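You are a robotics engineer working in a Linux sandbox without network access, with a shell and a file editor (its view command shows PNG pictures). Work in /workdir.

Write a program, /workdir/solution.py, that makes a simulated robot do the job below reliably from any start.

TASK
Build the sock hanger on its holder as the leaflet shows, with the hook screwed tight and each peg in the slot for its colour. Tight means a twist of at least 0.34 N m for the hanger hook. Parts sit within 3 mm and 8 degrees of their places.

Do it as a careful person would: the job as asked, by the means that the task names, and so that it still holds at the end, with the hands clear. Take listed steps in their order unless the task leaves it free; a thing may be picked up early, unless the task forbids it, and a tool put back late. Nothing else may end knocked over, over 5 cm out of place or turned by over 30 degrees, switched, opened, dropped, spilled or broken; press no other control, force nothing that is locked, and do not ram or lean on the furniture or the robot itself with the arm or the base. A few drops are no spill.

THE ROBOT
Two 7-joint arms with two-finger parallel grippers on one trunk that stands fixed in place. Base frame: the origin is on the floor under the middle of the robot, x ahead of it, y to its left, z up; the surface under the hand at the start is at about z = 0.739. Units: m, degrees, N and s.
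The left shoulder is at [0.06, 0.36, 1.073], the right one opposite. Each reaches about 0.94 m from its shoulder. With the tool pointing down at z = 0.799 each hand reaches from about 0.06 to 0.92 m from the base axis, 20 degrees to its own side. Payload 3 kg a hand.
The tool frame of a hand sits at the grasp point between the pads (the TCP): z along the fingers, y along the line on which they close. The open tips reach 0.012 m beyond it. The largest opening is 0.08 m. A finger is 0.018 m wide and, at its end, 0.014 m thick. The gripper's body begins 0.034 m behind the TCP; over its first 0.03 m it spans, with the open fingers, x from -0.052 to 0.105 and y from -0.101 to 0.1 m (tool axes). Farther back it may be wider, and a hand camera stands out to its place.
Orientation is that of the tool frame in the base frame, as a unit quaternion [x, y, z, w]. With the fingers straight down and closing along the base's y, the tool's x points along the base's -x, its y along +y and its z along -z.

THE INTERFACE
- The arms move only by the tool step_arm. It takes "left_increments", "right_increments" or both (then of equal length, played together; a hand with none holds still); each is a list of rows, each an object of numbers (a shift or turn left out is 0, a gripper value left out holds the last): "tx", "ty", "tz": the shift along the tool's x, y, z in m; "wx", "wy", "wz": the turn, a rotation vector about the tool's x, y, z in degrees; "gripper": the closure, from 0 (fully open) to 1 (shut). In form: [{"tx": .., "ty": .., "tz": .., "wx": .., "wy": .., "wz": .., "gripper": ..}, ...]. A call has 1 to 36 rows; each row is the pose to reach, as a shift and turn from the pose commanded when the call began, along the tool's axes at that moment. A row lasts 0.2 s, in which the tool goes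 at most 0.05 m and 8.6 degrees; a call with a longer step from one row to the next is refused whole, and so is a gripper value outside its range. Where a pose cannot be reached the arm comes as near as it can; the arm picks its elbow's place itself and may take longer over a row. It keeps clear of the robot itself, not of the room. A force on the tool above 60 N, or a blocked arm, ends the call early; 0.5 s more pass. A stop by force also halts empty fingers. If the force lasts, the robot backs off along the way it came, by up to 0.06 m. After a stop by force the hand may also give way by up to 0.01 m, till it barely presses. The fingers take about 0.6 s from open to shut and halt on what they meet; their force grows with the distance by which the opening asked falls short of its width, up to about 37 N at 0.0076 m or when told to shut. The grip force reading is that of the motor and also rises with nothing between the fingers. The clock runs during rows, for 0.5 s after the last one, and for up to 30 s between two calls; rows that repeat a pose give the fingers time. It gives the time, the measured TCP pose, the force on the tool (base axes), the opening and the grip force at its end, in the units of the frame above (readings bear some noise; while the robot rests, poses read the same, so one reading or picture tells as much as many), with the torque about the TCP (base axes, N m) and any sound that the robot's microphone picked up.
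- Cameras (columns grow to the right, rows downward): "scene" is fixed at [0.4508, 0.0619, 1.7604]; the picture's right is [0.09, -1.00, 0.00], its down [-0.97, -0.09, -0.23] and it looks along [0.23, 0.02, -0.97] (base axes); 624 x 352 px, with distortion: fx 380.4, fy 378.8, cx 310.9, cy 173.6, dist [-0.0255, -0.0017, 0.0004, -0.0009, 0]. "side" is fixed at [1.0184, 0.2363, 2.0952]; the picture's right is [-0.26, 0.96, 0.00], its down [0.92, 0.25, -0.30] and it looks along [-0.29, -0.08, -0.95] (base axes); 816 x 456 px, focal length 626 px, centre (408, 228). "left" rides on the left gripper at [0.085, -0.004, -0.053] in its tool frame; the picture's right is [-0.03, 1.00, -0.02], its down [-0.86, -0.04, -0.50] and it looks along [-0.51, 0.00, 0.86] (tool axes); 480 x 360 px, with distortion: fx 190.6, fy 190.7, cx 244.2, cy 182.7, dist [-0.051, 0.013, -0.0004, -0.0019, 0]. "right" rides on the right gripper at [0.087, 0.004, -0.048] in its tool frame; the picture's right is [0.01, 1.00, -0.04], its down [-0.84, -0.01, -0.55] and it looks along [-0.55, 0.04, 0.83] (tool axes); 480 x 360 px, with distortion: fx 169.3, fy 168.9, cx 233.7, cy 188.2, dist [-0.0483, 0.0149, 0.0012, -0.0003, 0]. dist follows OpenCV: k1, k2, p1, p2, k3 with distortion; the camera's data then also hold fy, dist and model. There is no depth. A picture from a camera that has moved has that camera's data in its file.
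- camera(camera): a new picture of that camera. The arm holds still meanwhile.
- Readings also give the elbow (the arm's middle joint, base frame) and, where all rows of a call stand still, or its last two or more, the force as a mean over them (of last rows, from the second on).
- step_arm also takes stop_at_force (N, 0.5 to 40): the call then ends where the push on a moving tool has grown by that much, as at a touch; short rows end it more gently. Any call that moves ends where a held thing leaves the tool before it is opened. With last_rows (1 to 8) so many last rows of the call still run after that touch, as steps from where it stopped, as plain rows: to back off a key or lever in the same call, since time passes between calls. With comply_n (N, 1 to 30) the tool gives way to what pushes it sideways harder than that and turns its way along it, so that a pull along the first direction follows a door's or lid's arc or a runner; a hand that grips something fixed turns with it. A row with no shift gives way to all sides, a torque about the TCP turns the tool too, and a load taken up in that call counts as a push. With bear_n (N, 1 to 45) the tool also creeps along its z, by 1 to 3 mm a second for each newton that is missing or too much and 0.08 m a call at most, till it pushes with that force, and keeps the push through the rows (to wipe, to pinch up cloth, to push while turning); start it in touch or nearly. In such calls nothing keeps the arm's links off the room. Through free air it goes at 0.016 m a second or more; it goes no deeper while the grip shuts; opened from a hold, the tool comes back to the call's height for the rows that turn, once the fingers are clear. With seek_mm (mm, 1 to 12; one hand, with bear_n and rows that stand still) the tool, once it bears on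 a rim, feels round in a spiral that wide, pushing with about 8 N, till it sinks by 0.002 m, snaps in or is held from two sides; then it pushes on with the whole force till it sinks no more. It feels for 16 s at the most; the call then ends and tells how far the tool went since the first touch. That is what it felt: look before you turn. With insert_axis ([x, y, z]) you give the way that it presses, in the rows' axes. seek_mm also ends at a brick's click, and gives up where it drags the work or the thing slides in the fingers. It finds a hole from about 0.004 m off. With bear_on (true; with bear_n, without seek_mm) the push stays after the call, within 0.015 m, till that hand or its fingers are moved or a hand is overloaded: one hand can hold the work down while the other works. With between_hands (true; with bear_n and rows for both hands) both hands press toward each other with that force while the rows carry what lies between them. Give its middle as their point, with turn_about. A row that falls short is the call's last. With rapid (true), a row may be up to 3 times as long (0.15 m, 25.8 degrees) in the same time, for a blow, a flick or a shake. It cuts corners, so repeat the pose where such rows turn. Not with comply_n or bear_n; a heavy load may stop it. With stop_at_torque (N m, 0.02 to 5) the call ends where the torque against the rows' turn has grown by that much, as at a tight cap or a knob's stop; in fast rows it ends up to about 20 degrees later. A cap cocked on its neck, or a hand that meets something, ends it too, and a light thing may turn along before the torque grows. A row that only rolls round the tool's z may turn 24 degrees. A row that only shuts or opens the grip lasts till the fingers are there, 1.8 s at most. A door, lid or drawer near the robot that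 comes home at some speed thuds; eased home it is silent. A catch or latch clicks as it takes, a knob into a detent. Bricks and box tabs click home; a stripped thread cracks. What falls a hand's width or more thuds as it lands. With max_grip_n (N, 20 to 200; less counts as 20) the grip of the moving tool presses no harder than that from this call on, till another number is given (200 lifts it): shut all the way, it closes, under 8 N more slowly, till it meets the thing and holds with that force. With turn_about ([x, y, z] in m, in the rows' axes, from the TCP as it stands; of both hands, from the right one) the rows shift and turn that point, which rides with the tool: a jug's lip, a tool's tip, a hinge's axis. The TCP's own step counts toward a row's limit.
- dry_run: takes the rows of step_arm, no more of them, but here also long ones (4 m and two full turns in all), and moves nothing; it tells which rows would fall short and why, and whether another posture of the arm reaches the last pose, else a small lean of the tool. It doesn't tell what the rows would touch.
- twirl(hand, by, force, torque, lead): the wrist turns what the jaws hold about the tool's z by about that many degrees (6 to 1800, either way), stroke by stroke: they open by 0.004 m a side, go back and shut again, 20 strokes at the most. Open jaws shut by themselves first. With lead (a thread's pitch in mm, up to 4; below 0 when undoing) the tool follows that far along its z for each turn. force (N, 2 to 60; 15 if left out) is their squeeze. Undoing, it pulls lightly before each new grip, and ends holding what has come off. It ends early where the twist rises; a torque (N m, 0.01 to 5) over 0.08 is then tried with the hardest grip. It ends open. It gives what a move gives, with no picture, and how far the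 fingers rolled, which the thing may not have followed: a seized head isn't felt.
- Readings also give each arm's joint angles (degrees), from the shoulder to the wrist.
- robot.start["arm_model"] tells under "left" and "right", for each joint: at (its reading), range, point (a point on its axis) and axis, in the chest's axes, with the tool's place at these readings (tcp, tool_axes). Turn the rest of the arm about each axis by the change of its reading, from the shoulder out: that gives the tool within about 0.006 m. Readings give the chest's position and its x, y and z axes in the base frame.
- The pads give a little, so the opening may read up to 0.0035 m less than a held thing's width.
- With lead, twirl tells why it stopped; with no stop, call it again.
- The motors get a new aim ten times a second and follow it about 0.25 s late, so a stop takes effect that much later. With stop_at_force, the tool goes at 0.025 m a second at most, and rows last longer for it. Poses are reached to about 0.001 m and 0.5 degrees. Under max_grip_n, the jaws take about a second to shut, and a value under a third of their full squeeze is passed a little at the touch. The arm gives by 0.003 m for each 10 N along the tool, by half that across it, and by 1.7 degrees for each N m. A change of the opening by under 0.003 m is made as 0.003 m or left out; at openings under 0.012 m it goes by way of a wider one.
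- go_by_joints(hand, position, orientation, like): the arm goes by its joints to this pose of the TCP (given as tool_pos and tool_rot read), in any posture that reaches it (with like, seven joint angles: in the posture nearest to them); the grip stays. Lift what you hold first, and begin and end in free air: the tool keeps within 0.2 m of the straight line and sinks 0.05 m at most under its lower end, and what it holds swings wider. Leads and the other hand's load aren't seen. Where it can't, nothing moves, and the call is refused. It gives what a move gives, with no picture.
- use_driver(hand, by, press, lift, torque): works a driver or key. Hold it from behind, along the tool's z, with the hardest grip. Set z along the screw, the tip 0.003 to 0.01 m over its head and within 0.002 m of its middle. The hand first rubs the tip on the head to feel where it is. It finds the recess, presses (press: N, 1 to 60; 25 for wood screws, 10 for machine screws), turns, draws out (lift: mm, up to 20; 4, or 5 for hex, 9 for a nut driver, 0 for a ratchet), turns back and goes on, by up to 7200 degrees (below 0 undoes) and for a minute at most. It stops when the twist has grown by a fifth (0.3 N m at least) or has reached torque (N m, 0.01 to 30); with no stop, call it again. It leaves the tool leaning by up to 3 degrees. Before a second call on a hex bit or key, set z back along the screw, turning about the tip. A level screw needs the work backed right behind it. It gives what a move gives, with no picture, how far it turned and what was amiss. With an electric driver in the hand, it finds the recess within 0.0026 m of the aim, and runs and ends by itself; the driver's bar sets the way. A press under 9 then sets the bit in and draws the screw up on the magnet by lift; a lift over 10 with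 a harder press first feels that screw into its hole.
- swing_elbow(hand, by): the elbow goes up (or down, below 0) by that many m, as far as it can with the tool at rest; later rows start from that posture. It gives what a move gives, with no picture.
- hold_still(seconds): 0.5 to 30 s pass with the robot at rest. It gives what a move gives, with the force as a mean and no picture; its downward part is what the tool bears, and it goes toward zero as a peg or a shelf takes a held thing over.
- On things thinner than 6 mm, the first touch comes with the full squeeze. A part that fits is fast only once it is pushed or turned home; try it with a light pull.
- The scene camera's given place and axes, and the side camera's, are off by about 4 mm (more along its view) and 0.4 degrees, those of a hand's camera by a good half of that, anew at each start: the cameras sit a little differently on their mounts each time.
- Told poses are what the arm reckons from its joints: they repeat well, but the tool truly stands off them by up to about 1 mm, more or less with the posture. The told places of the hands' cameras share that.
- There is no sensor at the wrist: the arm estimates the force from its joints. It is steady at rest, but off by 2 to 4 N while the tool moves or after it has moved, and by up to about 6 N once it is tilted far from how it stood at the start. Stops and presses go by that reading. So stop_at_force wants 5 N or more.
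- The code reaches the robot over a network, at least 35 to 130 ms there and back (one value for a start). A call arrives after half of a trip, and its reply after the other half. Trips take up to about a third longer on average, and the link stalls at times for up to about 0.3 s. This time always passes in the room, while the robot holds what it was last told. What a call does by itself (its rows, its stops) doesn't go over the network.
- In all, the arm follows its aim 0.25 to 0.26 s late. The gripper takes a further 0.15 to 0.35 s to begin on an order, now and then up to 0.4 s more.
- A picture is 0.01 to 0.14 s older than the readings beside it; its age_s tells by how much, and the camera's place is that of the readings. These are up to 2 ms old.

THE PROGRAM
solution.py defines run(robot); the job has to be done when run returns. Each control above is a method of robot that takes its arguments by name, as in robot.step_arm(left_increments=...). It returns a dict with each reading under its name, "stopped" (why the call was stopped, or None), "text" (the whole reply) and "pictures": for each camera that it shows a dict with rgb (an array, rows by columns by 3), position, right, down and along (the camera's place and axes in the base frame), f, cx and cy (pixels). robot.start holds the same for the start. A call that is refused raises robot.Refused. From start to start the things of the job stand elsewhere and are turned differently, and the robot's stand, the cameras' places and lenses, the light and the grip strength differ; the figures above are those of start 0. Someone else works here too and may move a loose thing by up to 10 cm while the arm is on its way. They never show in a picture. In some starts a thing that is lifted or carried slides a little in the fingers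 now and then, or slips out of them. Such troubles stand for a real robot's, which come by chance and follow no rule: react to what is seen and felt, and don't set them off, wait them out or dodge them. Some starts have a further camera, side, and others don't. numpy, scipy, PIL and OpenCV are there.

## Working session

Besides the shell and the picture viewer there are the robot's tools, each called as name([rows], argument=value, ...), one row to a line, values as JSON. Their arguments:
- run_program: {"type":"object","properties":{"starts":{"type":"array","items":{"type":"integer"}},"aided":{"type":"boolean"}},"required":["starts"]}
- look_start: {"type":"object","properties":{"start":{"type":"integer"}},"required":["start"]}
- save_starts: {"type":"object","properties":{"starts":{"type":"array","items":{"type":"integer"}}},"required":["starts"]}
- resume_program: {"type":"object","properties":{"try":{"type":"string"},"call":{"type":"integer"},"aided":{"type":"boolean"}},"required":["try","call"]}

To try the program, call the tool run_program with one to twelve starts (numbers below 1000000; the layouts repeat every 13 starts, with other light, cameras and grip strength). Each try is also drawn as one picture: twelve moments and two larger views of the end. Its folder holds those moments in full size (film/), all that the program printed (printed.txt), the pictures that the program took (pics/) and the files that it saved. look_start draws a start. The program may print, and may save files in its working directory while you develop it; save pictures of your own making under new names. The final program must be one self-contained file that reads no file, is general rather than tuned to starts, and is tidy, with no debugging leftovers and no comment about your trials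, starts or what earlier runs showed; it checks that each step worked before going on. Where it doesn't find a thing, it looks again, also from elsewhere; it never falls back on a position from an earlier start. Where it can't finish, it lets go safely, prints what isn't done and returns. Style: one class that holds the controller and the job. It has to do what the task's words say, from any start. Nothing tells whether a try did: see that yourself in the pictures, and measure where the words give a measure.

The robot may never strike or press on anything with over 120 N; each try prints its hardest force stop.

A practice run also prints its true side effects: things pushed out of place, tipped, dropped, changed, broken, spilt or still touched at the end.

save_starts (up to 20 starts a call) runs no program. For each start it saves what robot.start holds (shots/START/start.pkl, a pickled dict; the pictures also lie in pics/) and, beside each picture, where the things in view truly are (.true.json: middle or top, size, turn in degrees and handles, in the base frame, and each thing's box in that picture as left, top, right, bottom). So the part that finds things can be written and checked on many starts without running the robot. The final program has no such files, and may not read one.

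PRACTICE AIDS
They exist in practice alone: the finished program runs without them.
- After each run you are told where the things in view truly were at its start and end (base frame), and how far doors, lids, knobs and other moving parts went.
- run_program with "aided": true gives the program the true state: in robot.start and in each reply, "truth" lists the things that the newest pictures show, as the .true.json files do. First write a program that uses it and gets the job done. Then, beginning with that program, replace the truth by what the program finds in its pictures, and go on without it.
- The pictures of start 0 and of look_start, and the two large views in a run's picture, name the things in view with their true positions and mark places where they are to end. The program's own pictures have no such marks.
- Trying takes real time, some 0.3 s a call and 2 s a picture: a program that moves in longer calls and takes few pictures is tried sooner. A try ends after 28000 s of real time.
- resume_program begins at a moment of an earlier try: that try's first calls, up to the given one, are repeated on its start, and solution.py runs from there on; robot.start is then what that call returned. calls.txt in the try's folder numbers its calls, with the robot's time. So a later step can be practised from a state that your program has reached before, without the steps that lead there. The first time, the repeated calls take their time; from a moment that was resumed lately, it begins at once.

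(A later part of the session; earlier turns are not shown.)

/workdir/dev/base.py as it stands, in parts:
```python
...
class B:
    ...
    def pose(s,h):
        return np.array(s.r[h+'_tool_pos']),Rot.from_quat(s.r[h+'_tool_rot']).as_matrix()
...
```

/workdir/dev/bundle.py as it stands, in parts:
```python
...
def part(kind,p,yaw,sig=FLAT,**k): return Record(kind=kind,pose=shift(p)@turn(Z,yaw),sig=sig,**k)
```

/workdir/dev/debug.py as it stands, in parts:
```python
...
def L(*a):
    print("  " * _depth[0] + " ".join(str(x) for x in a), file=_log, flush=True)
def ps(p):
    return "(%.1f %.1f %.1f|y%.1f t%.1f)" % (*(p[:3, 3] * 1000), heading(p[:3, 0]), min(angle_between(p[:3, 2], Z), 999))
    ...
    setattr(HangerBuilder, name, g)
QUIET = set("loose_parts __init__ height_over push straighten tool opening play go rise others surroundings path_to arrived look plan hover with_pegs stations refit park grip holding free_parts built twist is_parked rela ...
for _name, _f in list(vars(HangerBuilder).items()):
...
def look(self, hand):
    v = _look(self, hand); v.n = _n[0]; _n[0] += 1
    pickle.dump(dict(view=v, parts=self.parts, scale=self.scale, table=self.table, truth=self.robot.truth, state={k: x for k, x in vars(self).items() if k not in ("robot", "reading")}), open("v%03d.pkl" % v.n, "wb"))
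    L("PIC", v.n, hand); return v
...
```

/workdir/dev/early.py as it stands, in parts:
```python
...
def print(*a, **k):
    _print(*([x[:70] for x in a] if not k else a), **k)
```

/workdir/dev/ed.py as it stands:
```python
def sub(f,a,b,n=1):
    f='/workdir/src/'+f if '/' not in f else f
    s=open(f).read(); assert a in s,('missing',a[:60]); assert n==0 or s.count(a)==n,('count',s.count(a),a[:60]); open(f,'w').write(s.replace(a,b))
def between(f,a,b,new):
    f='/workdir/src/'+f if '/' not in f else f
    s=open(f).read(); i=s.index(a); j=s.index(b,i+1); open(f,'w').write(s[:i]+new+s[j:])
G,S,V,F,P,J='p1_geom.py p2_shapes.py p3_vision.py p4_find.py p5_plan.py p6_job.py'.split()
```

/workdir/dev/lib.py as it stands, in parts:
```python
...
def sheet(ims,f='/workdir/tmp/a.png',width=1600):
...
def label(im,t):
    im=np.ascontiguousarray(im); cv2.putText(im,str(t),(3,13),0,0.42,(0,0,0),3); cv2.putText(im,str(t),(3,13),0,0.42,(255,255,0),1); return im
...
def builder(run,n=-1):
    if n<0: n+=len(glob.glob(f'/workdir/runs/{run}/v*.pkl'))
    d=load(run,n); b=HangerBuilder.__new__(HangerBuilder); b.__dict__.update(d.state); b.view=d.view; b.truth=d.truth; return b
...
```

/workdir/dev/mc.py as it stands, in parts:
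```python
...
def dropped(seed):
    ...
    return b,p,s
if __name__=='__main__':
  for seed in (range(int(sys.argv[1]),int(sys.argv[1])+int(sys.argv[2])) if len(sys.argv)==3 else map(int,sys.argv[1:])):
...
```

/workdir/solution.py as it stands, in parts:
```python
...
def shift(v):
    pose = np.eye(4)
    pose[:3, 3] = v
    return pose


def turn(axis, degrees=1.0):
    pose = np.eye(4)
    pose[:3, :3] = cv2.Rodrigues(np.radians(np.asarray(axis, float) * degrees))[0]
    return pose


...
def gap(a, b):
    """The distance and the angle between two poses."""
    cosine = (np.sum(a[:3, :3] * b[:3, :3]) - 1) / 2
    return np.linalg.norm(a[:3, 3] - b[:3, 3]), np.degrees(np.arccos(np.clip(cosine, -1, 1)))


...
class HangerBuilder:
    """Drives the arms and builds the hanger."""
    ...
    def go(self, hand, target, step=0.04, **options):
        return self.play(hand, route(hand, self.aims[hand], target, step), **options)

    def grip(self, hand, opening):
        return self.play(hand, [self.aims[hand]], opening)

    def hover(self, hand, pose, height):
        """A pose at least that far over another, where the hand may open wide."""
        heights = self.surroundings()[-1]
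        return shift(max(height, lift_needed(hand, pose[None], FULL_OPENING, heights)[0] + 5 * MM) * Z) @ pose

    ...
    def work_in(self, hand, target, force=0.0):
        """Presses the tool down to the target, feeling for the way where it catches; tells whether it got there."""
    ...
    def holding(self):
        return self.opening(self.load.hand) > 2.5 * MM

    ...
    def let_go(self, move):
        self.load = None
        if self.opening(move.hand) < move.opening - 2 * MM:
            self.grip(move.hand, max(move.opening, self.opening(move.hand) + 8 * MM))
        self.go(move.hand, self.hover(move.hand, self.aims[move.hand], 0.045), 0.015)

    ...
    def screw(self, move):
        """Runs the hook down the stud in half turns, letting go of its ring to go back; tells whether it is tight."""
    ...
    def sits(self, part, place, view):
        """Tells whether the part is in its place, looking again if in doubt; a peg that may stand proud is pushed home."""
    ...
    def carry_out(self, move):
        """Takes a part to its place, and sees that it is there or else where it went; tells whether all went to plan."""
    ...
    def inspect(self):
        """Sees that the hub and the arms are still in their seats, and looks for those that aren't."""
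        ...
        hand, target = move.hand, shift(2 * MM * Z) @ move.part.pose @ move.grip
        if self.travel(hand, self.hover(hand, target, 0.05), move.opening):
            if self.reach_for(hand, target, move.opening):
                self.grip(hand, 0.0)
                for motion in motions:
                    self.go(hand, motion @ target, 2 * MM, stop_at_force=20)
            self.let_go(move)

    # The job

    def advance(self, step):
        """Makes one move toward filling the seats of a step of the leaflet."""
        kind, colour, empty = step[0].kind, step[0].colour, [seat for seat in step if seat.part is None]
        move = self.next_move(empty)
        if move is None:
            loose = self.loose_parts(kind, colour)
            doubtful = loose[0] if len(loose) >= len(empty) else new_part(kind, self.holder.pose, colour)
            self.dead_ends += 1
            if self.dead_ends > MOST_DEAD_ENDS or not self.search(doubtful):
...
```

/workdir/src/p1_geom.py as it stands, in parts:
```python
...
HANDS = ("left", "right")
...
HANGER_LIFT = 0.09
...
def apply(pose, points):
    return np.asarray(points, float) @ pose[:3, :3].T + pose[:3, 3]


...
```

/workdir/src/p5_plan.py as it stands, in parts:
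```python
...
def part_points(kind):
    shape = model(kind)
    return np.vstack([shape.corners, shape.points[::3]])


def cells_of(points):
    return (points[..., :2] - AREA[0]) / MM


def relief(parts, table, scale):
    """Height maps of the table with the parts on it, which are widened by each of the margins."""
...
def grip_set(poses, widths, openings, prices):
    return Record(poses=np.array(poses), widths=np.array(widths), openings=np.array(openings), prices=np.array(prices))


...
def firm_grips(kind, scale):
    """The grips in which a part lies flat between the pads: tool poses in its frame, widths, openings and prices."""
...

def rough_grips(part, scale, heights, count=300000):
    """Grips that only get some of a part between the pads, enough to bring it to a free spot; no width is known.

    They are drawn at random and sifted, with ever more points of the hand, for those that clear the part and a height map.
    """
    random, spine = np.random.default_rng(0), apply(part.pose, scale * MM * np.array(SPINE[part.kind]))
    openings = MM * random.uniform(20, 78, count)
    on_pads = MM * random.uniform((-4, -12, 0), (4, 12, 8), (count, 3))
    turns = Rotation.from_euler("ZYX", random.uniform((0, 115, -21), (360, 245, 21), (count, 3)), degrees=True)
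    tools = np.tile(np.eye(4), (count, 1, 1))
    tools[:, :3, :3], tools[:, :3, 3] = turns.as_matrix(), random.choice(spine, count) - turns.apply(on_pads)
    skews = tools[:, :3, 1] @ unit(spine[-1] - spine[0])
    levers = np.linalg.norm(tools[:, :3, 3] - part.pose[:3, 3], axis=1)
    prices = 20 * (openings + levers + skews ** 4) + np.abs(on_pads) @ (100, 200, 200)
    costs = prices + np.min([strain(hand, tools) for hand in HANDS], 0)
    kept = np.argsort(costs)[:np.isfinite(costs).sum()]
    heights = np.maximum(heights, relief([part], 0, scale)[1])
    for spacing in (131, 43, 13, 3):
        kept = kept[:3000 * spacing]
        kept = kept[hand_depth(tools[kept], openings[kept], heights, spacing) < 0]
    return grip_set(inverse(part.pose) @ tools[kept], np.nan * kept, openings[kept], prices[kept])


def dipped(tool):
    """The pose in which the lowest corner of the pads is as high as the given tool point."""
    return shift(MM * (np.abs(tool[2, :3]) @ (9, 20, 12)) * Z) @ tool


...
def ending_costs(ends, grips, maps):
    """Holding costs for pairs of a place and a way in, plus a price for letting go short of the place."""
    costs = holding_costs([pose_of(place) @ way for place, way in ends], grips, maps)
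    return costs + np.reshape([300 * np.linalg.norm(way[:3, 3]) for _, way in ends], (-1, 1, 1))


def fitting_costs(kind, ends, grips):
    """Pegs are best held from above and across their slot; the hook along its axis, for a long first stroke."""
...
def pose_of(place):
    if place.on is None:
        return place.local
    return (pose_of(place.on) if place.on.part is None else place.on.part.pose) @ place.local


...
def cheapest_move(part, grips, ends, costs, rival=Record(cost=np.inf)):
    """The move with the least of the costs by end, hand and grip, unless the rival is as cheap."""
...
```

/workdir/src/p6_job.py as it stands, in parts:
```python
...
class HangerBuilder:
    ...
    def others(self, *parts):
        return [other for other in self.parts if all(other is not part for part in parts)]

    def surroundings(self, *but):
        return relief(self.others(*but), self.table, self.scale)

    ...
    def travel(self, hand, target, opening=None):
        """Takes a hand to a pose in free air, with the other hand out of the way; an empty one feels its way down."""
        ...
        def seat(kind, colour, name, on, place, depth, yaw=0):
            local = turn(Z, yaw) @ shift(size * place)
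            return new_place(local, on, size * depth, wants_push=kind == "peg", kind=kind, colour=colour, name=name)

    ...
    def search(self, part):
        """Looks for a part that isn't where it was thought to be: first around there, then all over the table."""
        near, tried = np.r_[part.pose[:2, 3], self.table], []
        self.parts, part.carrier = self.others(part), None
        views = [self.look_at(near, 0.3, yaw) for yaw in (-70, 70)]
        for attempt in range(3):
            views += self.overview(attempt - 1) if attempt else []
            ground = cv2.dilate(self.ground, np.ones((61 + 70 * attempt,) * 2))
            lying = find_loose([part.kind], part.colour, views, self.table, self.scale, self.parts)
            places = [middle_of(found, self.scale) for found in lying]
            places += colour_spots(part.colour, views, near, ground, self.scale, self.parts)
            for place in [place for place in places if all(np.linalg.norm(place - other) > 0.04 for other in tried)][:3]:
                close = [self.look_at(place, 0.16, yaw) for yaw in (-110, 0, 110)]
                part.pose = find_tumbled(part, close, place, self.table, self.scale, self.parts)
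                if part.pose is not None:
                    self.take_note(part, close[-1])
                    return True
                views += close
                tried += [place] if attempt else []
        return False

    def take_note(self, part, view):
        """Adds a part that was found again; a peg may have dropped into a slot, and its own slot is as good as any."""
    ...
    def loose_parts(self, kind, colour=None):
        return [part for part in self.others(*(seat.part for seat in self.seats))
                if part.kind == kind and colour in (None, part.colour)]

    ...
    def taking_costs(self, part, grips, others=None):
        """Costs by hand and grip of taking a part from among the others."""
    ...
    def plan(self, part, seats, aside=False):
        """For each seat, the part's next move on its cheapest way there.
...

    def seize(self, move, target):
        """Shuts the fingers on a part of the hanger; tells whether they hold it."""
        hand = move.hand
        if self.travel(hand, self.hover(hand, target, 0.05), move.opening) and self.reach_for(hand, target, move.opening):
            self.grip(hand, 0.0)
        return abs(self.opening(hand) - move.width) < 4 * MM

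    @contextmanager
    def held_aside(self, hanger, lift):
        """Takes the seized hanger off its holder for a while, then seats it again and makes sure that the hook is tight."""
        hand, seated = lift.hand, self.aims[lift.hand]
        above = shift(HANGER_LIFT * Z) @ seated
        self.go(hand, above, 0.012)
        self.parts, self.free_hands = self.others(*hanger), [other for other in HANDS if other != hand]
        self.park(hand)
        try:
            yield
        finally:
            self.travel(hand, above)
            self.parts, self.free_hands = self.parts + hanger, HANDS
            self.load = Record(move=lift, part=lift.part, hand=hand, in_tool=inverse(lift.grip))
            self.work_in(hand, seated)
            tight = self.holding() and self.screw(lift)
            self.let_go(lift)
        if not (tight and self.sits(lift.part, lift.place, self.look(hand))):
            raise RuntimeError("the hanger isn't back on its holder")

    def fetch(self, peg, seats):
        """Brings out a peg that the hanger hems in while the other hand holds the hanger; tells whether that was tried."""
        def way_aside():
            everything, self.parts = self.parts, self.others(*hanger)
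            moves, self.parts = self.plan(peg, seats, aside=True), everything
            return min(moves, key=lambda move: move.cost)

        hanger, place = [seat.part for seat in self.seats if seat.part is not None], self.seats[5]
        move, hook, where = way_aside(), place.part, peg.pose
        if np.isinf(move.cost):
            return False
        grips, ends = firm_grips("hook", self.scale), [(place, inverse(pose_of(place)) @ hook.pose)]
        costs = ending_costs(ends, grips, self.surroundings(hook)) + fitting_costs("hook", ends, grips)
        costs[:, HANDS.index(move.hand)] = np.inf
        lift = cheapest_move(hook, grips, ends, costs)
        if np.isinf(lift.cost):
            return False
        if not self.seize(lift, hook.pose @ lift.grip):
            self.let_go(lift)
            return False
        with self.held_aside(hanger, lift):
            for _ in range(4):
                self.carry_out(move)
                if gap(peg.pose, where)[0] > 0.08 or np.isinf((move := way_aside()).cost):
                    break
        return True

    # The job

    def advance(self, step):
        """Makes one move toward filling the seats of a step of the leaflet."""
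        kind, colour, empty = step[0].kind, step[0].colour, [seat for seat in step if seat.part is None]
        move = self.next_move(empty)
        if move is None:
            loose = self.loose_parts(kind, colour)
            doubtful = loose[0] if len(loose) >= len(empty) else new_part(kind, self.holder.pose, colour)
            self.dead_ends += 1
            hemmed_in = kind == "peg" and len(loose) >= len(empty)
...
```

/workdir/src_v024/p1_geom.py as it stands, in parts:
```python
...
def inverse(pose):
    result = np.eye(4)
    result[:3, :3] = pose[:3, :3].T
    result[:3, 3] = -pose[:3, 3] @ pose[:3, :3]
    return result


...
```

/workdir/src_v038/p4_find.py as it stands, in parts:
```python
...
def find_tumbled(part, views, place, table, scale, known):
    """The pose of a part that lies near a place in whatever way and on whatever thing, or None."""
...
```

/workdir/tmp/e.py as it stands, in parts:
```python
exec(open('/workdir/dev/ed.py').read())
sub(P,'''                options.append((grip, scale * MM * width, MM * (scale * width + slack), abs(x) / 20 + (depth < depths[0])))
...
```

```bash
cd /workdir && python - <<'E'
exec(open('/workdir/dev/ed.py').read())
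sub(J,'''                part.pose = find_tumbled(part, close, place, self.table, self.scale, self.parts)
                if part.pose is not None:
                    self.take_note(part, close[-1])
''','''                pose = find_tumbled(part, close, place, self.table, self.scale, self.parts)
                if pose is not None:
                    part.pose = pose
                    self.take_note(part, close[-1])
''')
sub(J,'''            self.travel(hand, above)
            self.parts, self.free_hands = self.parts + hanger, HANDS
            self.load = Record(move=lift, part=lift.part, hand=hand, in_tool=inverse(lift.grip))
''','''            self.load = Record(move=lift, part=lift.part, hand=hand, in_tool=inverse(lift.grip))
            self.travel(hand, above)
            self.parts, self.free_hands = self.parts + hanger, HANDS
''')
E
grep -n "def find_tumbled" -A42 src/p4_find.py
cat > dev/fe.py <<'E'
"""offline planning part of fetch"""
from mc import *
def plan_fetch(b,peg,seats):
    b.free_hands=HANDS
    hanger, place = [seat.part for seat in b.seats if seat.part is not None], b.seats[5]
    t=time.process_time()
    direct=min(m.cost for m in b.plan(peg,seats))
    everything, b.parts = b.parts, b.others(*hanger)
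    moves, b.parts = b.plan(peg, seats, aside=True), everything
    move=min(moves,key=lambda m:m.cost); hook=place.part
    if np.isinf(move.cost): return 'direct %.0f; no way'%direct
    grips, ends = firm_grips("hook", b.scale), [(place, inverse(pose_of(place)) @ hook.pose)]
    costs = ending_costs(ends, grips, b.surroundings(hook)) + fitting_costs("hook", ends, grips)
    costs[:, HANDS.index(move.hand)] = np.inf
    lift = cheapest_move(hook, grips, ends, costs)
    return 'direct %.0f; %s%s %.0f -> %s lift %.0f [%.0fs]'%(direct,move.hand,'~'*int(move.rough),move.cost,ps(pose_of(move.place)),lift.cost,time.process_time()-t)
if __name__=='__main__':
    if sys.argv[1]=='90':
        b=builder('038_start90',79)
        peg=[p for p in b.loose_parts('peg') if p.carrier is None][0]
        seats=[s for s in b.seats if s.part is None and s.colour==peg.colour]
        print(ps(peg.pose),plan_fetch(b,peg,seats))
    else:
        for seed in range(int(sys.argv[1]),int(sys.argv[1])+int(sys.argv[2])):
            b,p,s=dropped(seed); print(seed,ps(p.pose),plan_fetch(b,p,[s]),flush=True)
E
cd dev; export OMP_NUM_THREADS=1; python fe.py 90 & python fe.py 0 10; wait
```

```text
297:def find_tumbled(part, views, place, table, scale, known):
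298-    """The pose of a part that lies near a place in whatever way and on whatever thing, or None."""
299-    def best_of(poses):
300-        return best_match([new_part(part.kind, pose) for pose in poses], views, matches, table, scale, known, tumbled=True)
301-
302-    matches = [evidence(view, part.colour, table, scale, known) for view in views]
303-    middle = scale * MM * np.mean(SPINE[part.kind], axis=0)
304-    axis, yaws = (X, (0, 180)) if part.kind == "arm" else (Z, (0,))
305-    resting = [pose for view, match in zip(views, matches) for pose in guesses(part.kind, view, match, place, table, scale, 3)]
306-    resting += [pose for rack in known if (rack.kind, part.kind) == ("rack", "peg")
307-                for pose in rack_places(rack.pose, scale) if np.linalg.norm(pose[:3, 3] - place) < 0.05]
308-    best = best_of(resting + tumbled_guesses(part.kind, views, matches, place, table, scale))
309-    for step in (30, 90):
310-        best = best_of(best.pose @ shift(middle) @ turn(axis, roll) @ turn(Z, yaw) @ shift(-middle)
311-                       for roll, yaw in product(range(0, 360, step), yaws))
312-        best = best_of(look_alikes(best))
313-    if best.share < 0.6 or best.cover < 0.35:
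314-        return None
315-    return levelled(best.pose) if is_upright(best) else best.pose
316-
317-
318-def holder_guesses(views):
319-    starts = [start for lift in (-0.008, 0, 0.008) for start in search_upright(
320-        [new_part("holder", np.eye(4))], views, TABLE_HEIGHT + lift, 1.0, 2)]
321-    return [pose for _, pose in sorted(starts, key=lambda start: -start[0])[:3]]
322-
323-
324-def fit_holder(poses, views):
325-    """The holder fitted from the best of some guessed poses, with the kit's scale and the cameras' mounts."""
326-    results = []
327-    for pose in poses:
328-        holder = new_part("holder", pose)
329-        mounts = {hand: np.eye(4) for hand in HANDS}
330-        copies = [Record(**{**vars(view), "mount": mounts[view.hand]}) for view in views]
331-        result = fit([holder], copies, 1.0, (10, 10, 10, 0, 0, 5), (7, 6, 5, 4, 3, 3, 2, 2, 2), calibrate=True)
332-        results.append(Record(holder=holder, mounts=mounts, **vars(result)))
333-    return max(results, key=lambda result: result.share)
334-
335-
336-def rack_places(rack_pose, scale):
337-    return [rack_pose @ shift(scale * MM * np.array([i * SIZE.rack_pitch, j * SIZE.rack_row, SIZE.rack_top]))
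338-            for i, j in product((-1, 0, 1), (-0.5, 0.5))]
339-
(817.8 -128.6 745.8|y-62.9 t86.0) direct inf; no way
0 (721.8 53.5 748.5|y48.6 t85.8) direct inf; left~ 57 -> (770.0 347.7 748.5|y-0.0 t85.8) lift 6 [17s]
1 (822.6 78.5 743.1|y-1.4 t85.8) direct inf; left~ 59 -> (700.0 228.4 743.1|y-0.0 t85.8) lift 3 [11s]
2 (778.6 57.2 748.0|y-110.2 t85.8) direct inf; left 30 -> (720.0 447.8 748.0|y-0.0 t85.8) lift inf [17s]
3 (599.5 100.0 741.8|y-53.7 t85.8) direct 53; right 22 -> (739.2 -376.0 741.8|y-150.0 t85.8) lift 1 [13s]
4 (843.6 -18.3 743.9|y133.1 t85.8) direct inf; no way
5 (786.6 -139.5 756.2|y-160.0 t85.8) direct inf; no way
6 (671.6 -43.6 744.5|y114.9 t84.8) direct inf; no way
7 (572.7 86.7 741.7|y57.7 t85.8) direct 16; left 16 -> (629.6 -118.0 809.7|y108.2 t0.0) lift inf [15s]
8 (739.6 28.5 759.1|y65.4 t84.8) direct inf; no way
9 (755.8 -223.5 740.0|y-141.9 t85.8) direct inf; right~ 63 -> (688.8 -485.2 740.0|y-150.0 t85.8) lift 4 [10s]
```

```bash
cd /workdir/dev; export OMP_NUM_THREADS=1; rm -f ../tmp/a.png; cat > t1.py <<'E'
from fe import *
ims=[]
def case(b,peg,t):
    b.free_hands=HANDS
    def tv(b):
        h=relief(b.parts,b.table,b.scale)[0]-b.table
        im=cv2.applyColorMap(np.uint8(np.clip(h/0.12,0,1)*255),cv2.COLORMAP_TURBO)[...,::-1].copy(); im[h<1e-3]=40
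        for c in np.int32(cells_of(apply(peg.pose,b.scale*part_points('peg')))): im[c[0],c[1]]=255
        c=np.int32(cells_of(peg.pose[:3,3])); return im[c[0]-150:c[0]+150,c[1]-190:c[1]+190][::-1,::-1]
    im=tv(b)
    b.parts=b.others(*[s.part for s in b.seats])
    g=rough_grips(peg,b.scale,b.surroundings(peg)[0]); c=b.taking_costs(peg,g)
    ims.append(label(im,'%s %d %s'%(t,len(g.poses),c.min(1,initial=np.inf).round())))
b=builder('038_start90',79); peg=[p for p in b.loose_parts('peg') if p.carrier is None][0]; case(b,peg,'90')
for seed in (4,5,6,8,2,9,0):
    b,p,s=dropped(seed); case(b,p,seed)
sheet(ims)
E
python t1.py
```

```text
(no output)
```

View /workdir/tmp/a.png

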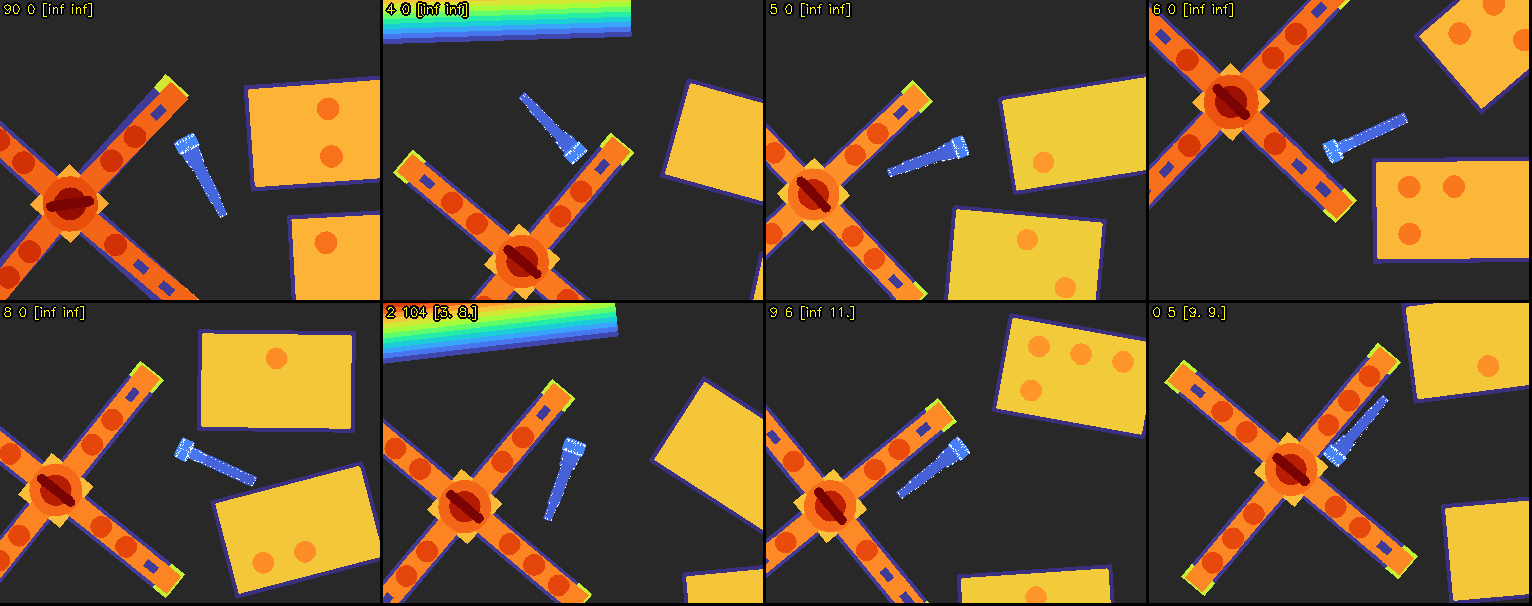

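```bash
cd /workdir/dev; export OMP_NUM_THREADS=1; cat > mc3.py <<'E'
from mc import *
import inspect
src=open('/workdir/src/p5_plan.py').read()
src=src[src.index('def rough_grips'):src.index('def dipped')].replace('rough_grips','rough2').replace('(-4, -12, 0), (4, 12, 8)','(-4, -32, 0), (4, 32, 8)')
exec(src)
res=[]
for seed in range(int(sys.argv[1]),int(sys.argv[1])+int(sys.argv[2])):
    b,p,s=dropped(seed); out=[]; b.free_hands=HANDS
    for k in range(2):
        for f in (rough_grips,rough2):
            g=f(p,b.scale,b.surroundings(p)[0]); g=grip_set(*(v[:300] for v in vars(g).values())); c=b.taking_costs(p,g); out.append(c.min(initial=np.inf))
        b.parts=b.others(*[s.part for s in b.seats])
    res.append(out)
print(np.isfinite(res).mean(0))
E
timeout 570 python mc3.py 0 30 & timeout 570 python mc3.py 30 30; wait
```

```text
[0.1333 0.0667 0.6333 0.6   ]
[0.2667 0.2    0.7    0.7   ]
```

```bash
cd /workdir && python - <<'E'
exec(open('/workdir/dev/ed.py').read())
between(J,'''    @contextmanager
    def held_aside''','''    # The job

    def advance''','''    @contextmanager
    def without_hanger(self, hand):
        """Reckons for a while without the hanger and without the hand that holds it."""
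        hanger = [seat.part for seat in self.seats if seat.part is not None]
        self.parts, self.free_hands = self.others(*hanger), [other for other in HANDS if other != hand]
        try:
            yield
        finally:
            self.parts, self.free_hands = self.parts + hanger, HANDS

    def fetch(self, peg, seats):
        """Brings out a peg that the hanger hems in while the other hand holds the hanger; tells whether that was tried."""
        def way_aside():
            return min(self.plan(peg, seats, aside=True), key=lambda move: move.cost)

        place, hook, where = self.seats[5], self.seats[5].part, peg.pose
        grips, ends = firm_grips("hook", self.scale), [(place, inverse(pose_of(place)) @ hook.pose)]
        costs = ending_costs(ends, grips, self.surroundings(hook)) + fitting_costs("hook", ends, grips)
        for hand in HANDS:
            lift = cheapest_move(hook, grips, ends, np.where([[other == hand] for other in HANDS], costs, np.inf))
            with self.without_hanger(hand):
                if np.isfinite(lift.cost) and np.isfinite((move := way_aside()).cost):
                    break
        else:
            return False
        if not self.seize(lift, hook.pose @ lift.grip):
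            self.let_go(lift)
            return False
        seated = self.aims[hand]
        self.go(hand, shift(HANGER_LIFT * Z) @ seated, 0.012)
        with self.without_hanger(hand), suppress(RuntimeError):
            for _ in range(4):
                self.carry_out(move)
                if gap(peg.pose, where)[0] > 0.08 or np.isinf((move := way_aside()).cost):
                    break
        self.put_back(lift, seated)
        return True

    def put_back(self, lift, seated):
        """Seats the hanger on its holder again and makes sure that the hook, by which it hung, is still tight."""
        hand = lift.hand
        self.load = Record(move=lift, part=lift.part, hand=hand, in_tool=inverse(lift.grip))
        self.travel(hand, shift(HANGER_LIFT * Z) @ seated)
        tight = self.work_in(hand, seated) and self.holding() and self.screw(lift)
        self.let_go(lift)
        if not (tight and self.sits(lift.part, lift.place, self.look(hand))):
            raise RuntimeError("the hanger isn't back on its holder")
        self.inspect()

''')
E
cat > dev/drop2.py <<'E'

# one forced peg drop at a chosen spot inside the hanger's quadrants
_lo = HangerBuilder.lift_out
_E = Record(rng=None, n=None)
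def lift_out(self, move):
    _lo(self, move)
    if move.part.kind != "peg": return
    if _E.rng is None: _E.rng = np.random.default_rng(int(1e6 * self.table) + SEED); _E.n = int(_E.rng.integers(1, LATEST))
    _E.n -= 1
    if _E.n: return
    a = 45 + 90 * _E.rng.integers(4) + _E.rng.uniform(-10, 10)
    at = apply(self.holder.pose @ turn(Z, a), _E.rng.uniform(0.06, 0.09) * X)
    pose = self.aims[move.hand].copy(); pose[:3, 3] = at + 0.125 * Z
    pose = self.hover(move.hand, pose, 0)
    self.travel(move.hand, pose)
    self.grip(move.hand, 0.04); L("DROP", "peg", move.part.colour); self.grip(move.hand, 0.0)
HangerBuilder.lift_out = lift_out
E
sed -i 's/QUIET = set("loose_parts/QUIET = set("without_hanger loose_parts/' dev/debug.py
(cat src/p*.py dev/debug.py dev/drop2.py; echo 'SEED=0; LATEST=12') > solution.py; python -c "import solution"
```

```text
(no output)
```

run_program(starts=[102,103,104,105,106,107], aided=true)

```text
start 102: the program ran to its end; ended at 1601 s after 949 calls; force stops 0; side effects: none; picture: runs/039_start102/film.png
truly, at the start (base frame, m): hanger hub middle [0.89, 0.288, 0.766], turned 89.0 degrees; hanger arm middle [0.685, -0.071, 0.751], turned 43.0 degrees; hanger arm middle [0.688, 0.131, 0.751], turned -95.0 degrees; hanger arm middle [0.871, -0.065, 0.751], turned 18.0 degrees; hanger arm middle [0.588, 0.045, 0.751], turned -90.0 degrees; hanger peg middle [0.593, -0.258, 0.787], turned 74.0 degrees; hanger peg middle [0.625, -0.312, 0.787], turned 74.0 degrees; hanger peg middle [0.815, -0.384, 0.787], turned 59.0 degrees; hanger peg middle [0.637, -0.27, 0.787], turned 74.0 degrees; hanger peg middle [0.753, -0.398, 0.787], turned 59.0 degrees; hanger peg middle [0.581, -0.3, 0.787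], turned 74.0 degrees; hanger peg middle [0.798, -0.323, 0.787], turned 59.0 degrees; hanger peg middle [0.776, -0.361, 0.787], turned 59.0 degrees; hanger peg middle [0.613, -0.354, 0.787], turned 74.0 degrees; hanger peg middle [0.792, -0.421, 0.787], turned 59.0 degrees; hanger peg middle [0.569, -0.342, 0.787], turned 74.0 degrees
truly, at the end (base frame, m): hanger hub middle [0.729, -0.073, 0.817], turned 41.0 degrees; hanger arm middle [0.675, -0.012, 0.818], turned 132.0 degrees; hanger arm middle [0.669, -0.128, 0.818], turned -137.0 degrees; hanger arm middle [0.783, -0.134, 0.818], turned -48.0 degrees; hanger arm middle [0.789, -0.018, 0.818], turned 43.0 degrees; hanger peg middle [0.768, -0.117, 0.799], turned -48.0 degrees; hanger peg middle [0.69, -0.029, 0.799], turned 132.0 degrees; hanger peg middle [0.773, -0.034, 0.799], turned 42.0 degrees; hanger peg middle [0.686, -0.112, 0.799], turned 44.0 degrees; hanger peg middle [0.796, -0.012, 0.799], turned -137.0 degrees; hanger peg middle [0.669, -0.005, 0.799], turned -48.0 degrees; hanger peg middle [0.663, -0.134, 0.799], turned 43.0 degrees; hanger peg middle [0.789, -0.141, 0.799], turned -47.0 degrees; hanger peg middle [0.639, -0.157, 0.799], turned 44.0 degrees; hanger peg middle [0.811, -0.165, 0.799], turned 130.0 degrees; hanger peg middle [0.647, 0.019, 0.799], turned -48.0 degrees

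start 103: the program ran to its end; ended at 986 s after 523 calls; force stops 0; side effects: none; picture: runs/039_start103/film.png
truly, at the start (base frame, m): hanger hub middle [0.783, -0.118, 0.763], turned 97.0 degrees; hanger arm middle [0.596, 0.189, 0.747], turned -89.0 degrees; hanger arm middle [0.901, 0.245, 0.747], turned 146.0 degrees; hanger arm middle [0.883, 0.369, 0.747], turned -156.0 degrees; hanger arm middle [0.672, -0.065, 0.747], turned 121.0 degrees; hanger peg middle [0.813, -0.317, 0.785], turned 96.0 degrees; hanger peg middle [0.679, -0.313, 0.785], turned 93.0 degrees; hanger peg middle [0.854, -0.222, 0.785], turned 98.0 degrees; hanger peg middle [0.806, -0.226, 0.785], turned 96.0 degrees; hanger peg middle [0.676, -0.268, 0.785], turned 92.0 degrees; hanger peg middle [0.681, -0.359, 0.785], turned 93.0 degrees; hanger peg middle [0.86, -0.313, 0.785], turned 94.0 degrees; hanger peg middle [0.726, -0.311, 0.785], turned -83.0 degrees; hanger peg middle [0.729, -0.356, 0.785], turned 93.0 degrees; hanger peg middle [0.857, -0.268, 0.785], turned 94.0 degrees; hanger peg middle [0.81, -0.271, 0.785], turned -86.0 degrees
truly, at the end (base frame, m): hanger hub middle [0.762, -0.009, 0.816], turned 136.0 degrees; hanger arm middle [0.818, 0.055, 0.817], turned 50.0 degrees; hanger arm middle [0.699, 0.048, 0.817], turned 138.0 degrees; hanger arm middle [0.706, -0.073, 0.817], turned -131.0 degrees; hanger arm middle [0.824, -0.068, 0.817], turned -43.0 degrees; hanger peg middle [0.721, -0.055, 0.798], turned -129.0 degrees; hanger peg middle [0.802, 0.037, 0.798], turned 50.0 degrees; hanger peg middle [0.76, -0.146, 0.743], turned -142.0 degrees; hanger peg middle [0.717, 0.032, 0.798], turned 140.0 degrees; hanger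 peg middle [0.676, -0.268, 0.785], turned 92.0 degrees; hanger peg middle [0.681, -0.359, 0.785], turned 93.0 degrees; hanger peg middle [0.86, -0.313, 0.785], turned 94.0 degrees; hanger peg middle [0.726, -0.311, 0.785], turned -83.0 degrees; hanger peg middle [0.729, -0.356, 0.785], turned 93.0 degrees; hanger peg middle [0.857, -0.268, 0.785], turned 94.0 degrees; hanger peg middle [0.81, -0.271, 0.785], turned -86.0 degrees
The hanger isn't finished: no yellow peg can be brought to its seat. Parts not in place: yellow peg of arm 4, blue peg of arm 1, blue peg of arm 2, blue peg of arm 3, blue peg of arm 4, red peg of arm 1, red peg of arm 2, red peg of arm 3, red peg of arm 4.

start 104: the program ran to its end; ended at 1320 s after 855 calls; force stops 0; side effects: none; picture: runs/039_start104/film.png
truly, at the start (base frame, m): hanger hub middle [0.749, 0.234, 0.765], turned -135.0 degrees; hanger arm middle [0.534, 0.34, 0.75], turned -63.0 degrees; hanger arm middle [0.686, 0.351, 0.75], turned -71.0 degrees; hanger arm middle [0.811, 0.422, 0.75], turned -56.0 degrees; hanger arm middle [0.625, 0.178, 0.75], turned 76.0 degrees; hanger peg middle [0.604, -0.134, 0.786], turned 95.0 degrees; hanger peg middle [0.652, -0.173, 0.786], turned 95.0 degrees; hanger peg middle [0.814, -0.14, 0.786], turned 97.0 degrees; hanger peg middle [0.645, -0.087, 0.786], turned -86.0 degrees; hanger peg middle [0.853, -0.091, 0.786], turned 97.0 degrees; hanger peg middle [0.6, -0.091, 0.786], turned 95.0 degrees; hanger peg middle [0.803, -0.054, 0.786], turned 97.0 degrees; hanger peg middle [0.859, -0.134, 0.786], turned 97.0 degrees; hanger peg middle [0.649, -0.13, 0.786], turned 95.0 degrees; hanger peg middle [0.848, -0.048, 0.786], turned -79.0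 degrees; hanger peg middle [0.608, -0.177, 0.786], turned 92.0 degrees
truly, at the end (base frame, m): hanger hub middle [0.704, 0.1, 0.815], turned 140.0 degrees; hanger arm middle [0.652, 0.038, 0.817], turned -129.0 degrees; hanger arm middle [0.642, 0.153, 0.817], turned 140.0 degrees; hanger arm middle [0.765, 0.048, 0.817], turned -40.0 degrees; hanger arm middle [0.757, 0.162, 0.817], turned 49.0 degrees; hanger peg middle [0.748, 0.063, 0.798], turned 140.0 degrees; hanger peg middle [0.666, 0.055, 0.798], turned -129.0 degrees; hanger peg middle [0.66, 0.138, 0.798], turned 140.0 degrees; hanger peg middle [0.742, 0.145, 0.798], turned -131.0 degrees; hanger peg middle [0.773, 0.042, 0.798], turned 141.0 degrees; hanger peg middle [0.763, 0.169, 0.798], turned 49.0 degrees; hanger peg middle [0.635, 0.159, 0.798], turned 140.0 degrees; hanger peg middle [0.646, 0.031, 0.798], turned 51.0 degrees; hanger peg middle [0.784, 0.193, 0.798], turned 49.0 degrees; hanger peg middle [0.797, 0.022, 0.798], turned -39.0 degrees; hanger peg middle [0.611, 0.179, 0.798], turned 138.0 degrees

start 105: the program ran to its end; ended at 1293 s after 778 calls; force stops 0; side effects: none; picture: runs/039_start105/film.png
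truly, at the start (base frame, m): hanger hub middle [0.57, 0.006, 0.759], turned -115.0 degrees; hanger arm middle [0.604, 0.226, 0.744], turned 10.0 degrees; hanger arm middle [0.73, 0.341, 0.744], turned -104.0 degrees; hanger arm middle [0.593, 0.365, 0.744], turned 54.0 degrees; hanger arm middle [0.758, 0.108, 0.744], turned -86.0 degrees; hanger peg middle [0.629, -0.137, 0.781], turned 108.0 degrees; hanger peg middle [0.702, -0.208, 0.781], turned 108.0 degrees; hanger peg middle [0.784, -0.134, 0.781], turned 104.0 degrees; hanger peg middle [0.657, -0.223, 0.781], turned 108.0 degrees; hanger peg middle [0.806, -0.221, 0.781], turned 104.0 degrees; hanger peg middle [0.643, -0.18, 0.781], turned 108.0 degrees; hanger peg middle [0.84, -0.166, 0.781], turned 104.0 degrees; hanger peg middle [0.795, -0.178, 0.781], turned 104.0 degrees; hanger peg middle [0.688, -0.165, 0.781], turned 108.0 degrees; hanger peg middle [0.83, -0.123, 0.781], turned 104.0 degrees; hanger peg middle [0.674, -0.123, 0.781], turned 108.0 degrees
truly, at the end (base frame, m): hanger hub middle [0.712, 0.038, 0.812], turned -132.0 degrees; hanger arm middle [0.649, 0.093, 0.814], turned 139.0 degrees; hanger arm middle [0.775, -0.018, 0.814], turned -42.0 degrees; hanger arm middle [0.767, 0.101, 0.814], turned 50.0 degrees; hanger arm middle [0.657, -0.025, 0.814], turned -131.0 degrees; hanger peg middle [0.752, 0.084, 0.794], turned -131.0 degrees; hanger peg middle [0.667, 0.078, 0.794], turned -41.0 degrees; hanger peg middle [0.757, -0.002, 0.794], turned 139.0 degrees; hanger peg middle [0.672, -0.007, 0.794], turned -131.0 degrees; hanger peg middle [0.651, -0.032, 0.794], turned 49.0 degrees; hanger peg middle [0.782, -0.024, 0.794], turned 139.0 degrees; hanger peg middle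 [0.774, 0.109, 0.794], turned -127.0 degrees; hanger peg middle [0.642, 0.1, 0.794], turned -41.0 degrees; hanger peg middle [0.616, 0.121, 0.794], turned 139.0 degrees; hanger peg middle [0.629, -0.057, 0.794], turned -131.0 degrees; hanger peg middle [0.795, 0.134, 0.794], turned 49.0 degrees

start 106: the program ran to its end; ended at 1546 s after 966 calls; force stops 0; side effects: none; picture: runs/039_start106/film.png
truly, at the start (base frame, m): hanger hub middle [0.923, 0.543, 0.763], turned 104.0 degrees; hanger arm middle [0.65, 0.357, 0.748], turned 82.0 degrees; hanger arm middle [0.772, 0.506, 0.748], turned -87.0 degrees; hanger arm middle [0.576, 0.253, 0.748], turned -40.0 degrees; hanger arm middle [0.702, 0.337, 0.748], turned 81.0 degrees; hanger peg middle [0.588, -0.095, 0.784], turned 95.0 degrees; hanger peg middle [0.637, -0.135, 0.784], turned 95.0 degrees; hanger peg middle [0.751, -0.102, 0.784], turned 57.0 degrees; hanger peg middle [0.634, -0.091, 0.784], turned 95.0 degrees; hanger peg middle [0.813, -0.09, 0.784], turned 57.0 degrees; hanger peg middle [0.592, -0.138, 0.784], turned 93.0 degrees; hanger peg middle [0.789, -0.126, 0.784], turned -123.0 degrees; hanger peg middle [0.765, -0.163, 0.784], turned 57.0 degrees; hanger peg middle [0.641, -0.178, 0.784], turned 95.0 degrees; hanger peg middle [0.727, -0.138, 0.784], turned 57.0 degrees; hanger peg middle [0.596, -0.182, 0.784], turned 95.0 degrees
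truly, at the end (base frame, m): hanger hub middle [0.724, 0.164, 0.814], turned 50.0 degrees; hanger arm middle [0.663, 0.217, 0.815], turned 139.0 degrees; hanger arm middle [0.672, 0.102, 0.815], turned -130.0 degrees; hanger arm middle [0.786, 0.111, 0.815], turned -40.0 degrees; hanger arm middle [0.777, 0.225, 0.815], turned 49.0 degrees; hanger peg middle [0.68, 0.202, 0.796], turned -41.0 degrees; hanger peg middle [0.769, 0.126, 0.796], turned 143.0 degrees; hanger peg middle [0.687, 0.119, 0.798], turned 49.0 degrees; hanger peg middle [0.762, 0.208, 0.796], turned -132.0 degrees; hanger peg middle [0.784, 0.232, 0.796], turned 48.0 degrees; hanger peg middle [0.793, 0.105, 0.796], turned -40.0 degrees; hanger peg middle [0.666, 0.095, 0.798], turned -127.0 degrees; hanger peg middle [0.655, 0.223, 0.796], turned 138.0 degrees; hanger peg middle [0.631, 0.244, 0.796], turned 139.0 degrees; hanger peg middle [0.818, 0.084, 0.796], turned 140.0 degrees; hanger peg middle [0.805, 0.256, 0.796], turned 48.0 degrees

start 107: the program ran to its end; ended at 1998 s after 1193 calls; force stops 0; side effects: sh rack1 tipped; sh rack1 on the floor; sh peg9 on the floor; sh peg11 on the floor; picture: runs/039_start107/film.png
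truly, at the start (base frame, m): hanger hub middle [0.835, 0.515, 0.758], turned -158.0 degrees; hanger arm middle [0.884, 0.25, 0.742], turned -165.0 degrees; hanger arm middle [0.635, 0.142, 0.742], turned 175.0 degrees; hanger arm middle [0.669, 0.292, 0.742], turned 12.0 degrees; hanger arm middle [0.784, 0.345, 0.742], turned -76.0 degrees; hanger peg middle [0.603, -0.166, 0.78], turned 74.0 degrees; hanger peg middle [0.624, -0.265, 0.78], turned 74.0 degrees; hanger peg middle [0.804, -0.192, 0.78], turned 59.0 degrees; hanger peg middle [0.636, -0.222, 0.78], turned 74.0 degrees; hanger peg middle [0.781, -0.23, 0.78], turned -119.0 degrees; hanger peg middle [0.59, -0.209, 0.78], turned 74.0 degrees; hanger peg middle [0.828, -0.153, 0.78], turned 59.0 degrees; hanger peg middle [0.821, -0.255, 0.78], turned 59.0 degrees; hanger peg middle [0.648, -0.179, 0.78], turned 74.0 degrees; hanger peg middle [0.868, -0.178, 0.78], turned 59.0 degrees; hanger peg middle [0.578, -0.253, 0.78], turned 74.0 degrees
truly, at the end (base frame, m): hanger hub middle [0.593, -0.311, 0.792], turned 51.0 degrees; hanger arm middle [0.533, -0.251, 0.794], turned 134.0 degrees; hanger arm middle [0.64, -0.241, 0.793], turned 57.0 degrees; hanger arm middle [0.662, -0.359, 0.792], turned -34.0 degrees; hanger arm middle [0.544, -0.38, 0.793], turned -124.0 degrees; hanger peg middle [0.643, -0.348, 0.774], turned 147.0 degrees; hanger peg middle [0.546, -0.268, 0.777], turned 133.0 degrees; hanger peg middle [0.557, -0.36, 0.774], turned 59.0 degrees; hanger peg middle [0.627, -0.26, 0.774], turned 58.0 degrees; hanger peg middle [0.539, -0.387, 0.774], turned -121.0 degrees; hanger peg middle [0.667, -0.364, 0.775], turned -34.0 degrees; hanger peg middle [0.642, -0.233, 0.776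], turned -122.0 degrees; hanger peg middle [0.592, -0.227, 0.738], turned 38.0 degrees; hanger peg middle [-2.259, -1.524, -0.001], turned -100.0 degrees; hanger peg middle [0.81, -0.259, 0.78], turned 97.0 degrees; hanger peg middle [0.014, -0.714, -0.002], turned 156.0 degrees
The hanger isn't finished: the hanger has come off its holder. Parts not in place: blue peg of arm 3, red peg of arm 1, red peg of arm 2, red peg of arm 3, red peg of arm 4.
```

```bash
cd /workdir && dev/st runs/039_*; grep -n "fetch\|put_back" runs/039_*/log.txt | cut -c1-200
```

```text
start102 arL8> huL4 arR17 arR4 !con:268 arL2 arL0 hoL15t94> hoR0 !con:517 !con:535 S@37 hoR0 peR4 peR3 peR2 peR2 peR4 peR1 peR0 peR0 DROP !del:1407 S@75 S@82 feel peR19t86> peR1 peR5 peR1 peR0 peR0 swin swin swin swin swin swin
start103 huR33> S@14 huR1 arR17> arL6 arL6 arR5 arL5 hoL18t94> hoL4 peR13 push peR7 DROP !del:920 S@52 peR2 peR2 S@64 S@69 S@74 S@79
start104 huL2 arL6 arL1 arL1 arL0 hoL13t94> hoL0 peL4 peR4 peR3 peL3 DROP !del:1001 S@49 peL13 !tra:1084 !del:1085 put_ peL3 peR10 push feel peR6 peR5 peL0 peR8 push peR2 peL0 peL0 swin swin swin
start105 huR0 arL7 arL1 arL3 hoL49t93> S@27 arL0 hoL16t107> hoL0 !con:540 !con:557 S@41 hoL0 peR4 peR4 peL3 peR2 peR5 DROP !del:1213 S@69 peR3 peL2 peR1 peR1 peR4 peR4 peL1 peR0
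start106 huL41> S@14 huL0 feel arL6 arL1 arL1 arL0 hoL15t94> hoL18t93> hoL0 !con:576 !con:593 S@43 hoL0 peR4 peL3 peL2 DROP !del:1143 S@64 peL4 push peL2 push peR7> peR7 push peL2 peL0 peR0 peL6 peL2 push peR0 peL0 swin swin swin swin
start107 huL2 feel arL1 SLIP !tra:191 !del:192 S@18 arR8 !con:260 !con:278 S@27 arL6 arL1 arL41t176> arL7 arL38t180> arL30t180> arL12t90> arL0 hoL26t94> hoL12t94> !con:795 !con:810 S@54 hoL15t94> hoL0 peR5 push peR3 peR3 peL3 peR6 push peR3 push peL1 peR0 !tra:1846 DROP !del:1852 S@97 peR7 push feel push feel !sit:2071 S@109 push feel push feel push feel !sit:2242 peR0 !sit:2346 S@124 peL6t19 !ins:2459 !ins:2489 !ins:2519 !del:2521 put_ !tra:2529 !del:2530 !ins:2560 !sit:2630 S@141
runs/039_start102/log.txt:1470:  fetch peg/blue(630.3 -122.4 748.7|y-60.5 t86.0) [blue peg of arm 4]
runs/039_start102/log.txt:1561:    put_back move[0.6 right hook/teal(729.1 -73.0 829.7|y141.6 t0.0) grip(0.0 0.0 71.8|y180.0 t180.0) end(729.1 -73.0 829.7|y141.6 t0.0) final=hook] (729.1 -73.0 901.4|y
runs/039_start102/log.txt:1620:    =put_back None cpu2.0
runs/039_start102/log.txt:1621:  =fetch True cpu12.1
runs/039_start103/log.txt:1104:  fetch peg/yellow(735.2 -165.2 749.7|y-124.6 t85.5) [yellow peg of arm 4]
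runs/039_start103/log.txt:1105:  =fetch False cpu4.0
runs/039_start103/log.txt:1149:  fetch peg/yellow(735.1 -165.0 749.4|y-135.2 t85.3) [yellow peg of arm 4]
runs/039_start103/log.txt:1150:  =fetch False cpu3.7
runs/039_start103/log.txt:1194:  fetch peg/yellow(735.2 -165.1 749.6|y-155.5 t85.5) [yellow peg of arm 4]
runs/039_start103/log.txt:1195:  =fetch False cpu3.4
runs/039_start103/log.txt:1239:  fetch peg/yellow(735.3 -165.1 749.6|y-139.4 t85.5) [yellow peg of arm 4]
runs/039_start103/log.txt:1240:  =fetch False cpu3.9
```

View /workdir/runs/039_start107/film.png

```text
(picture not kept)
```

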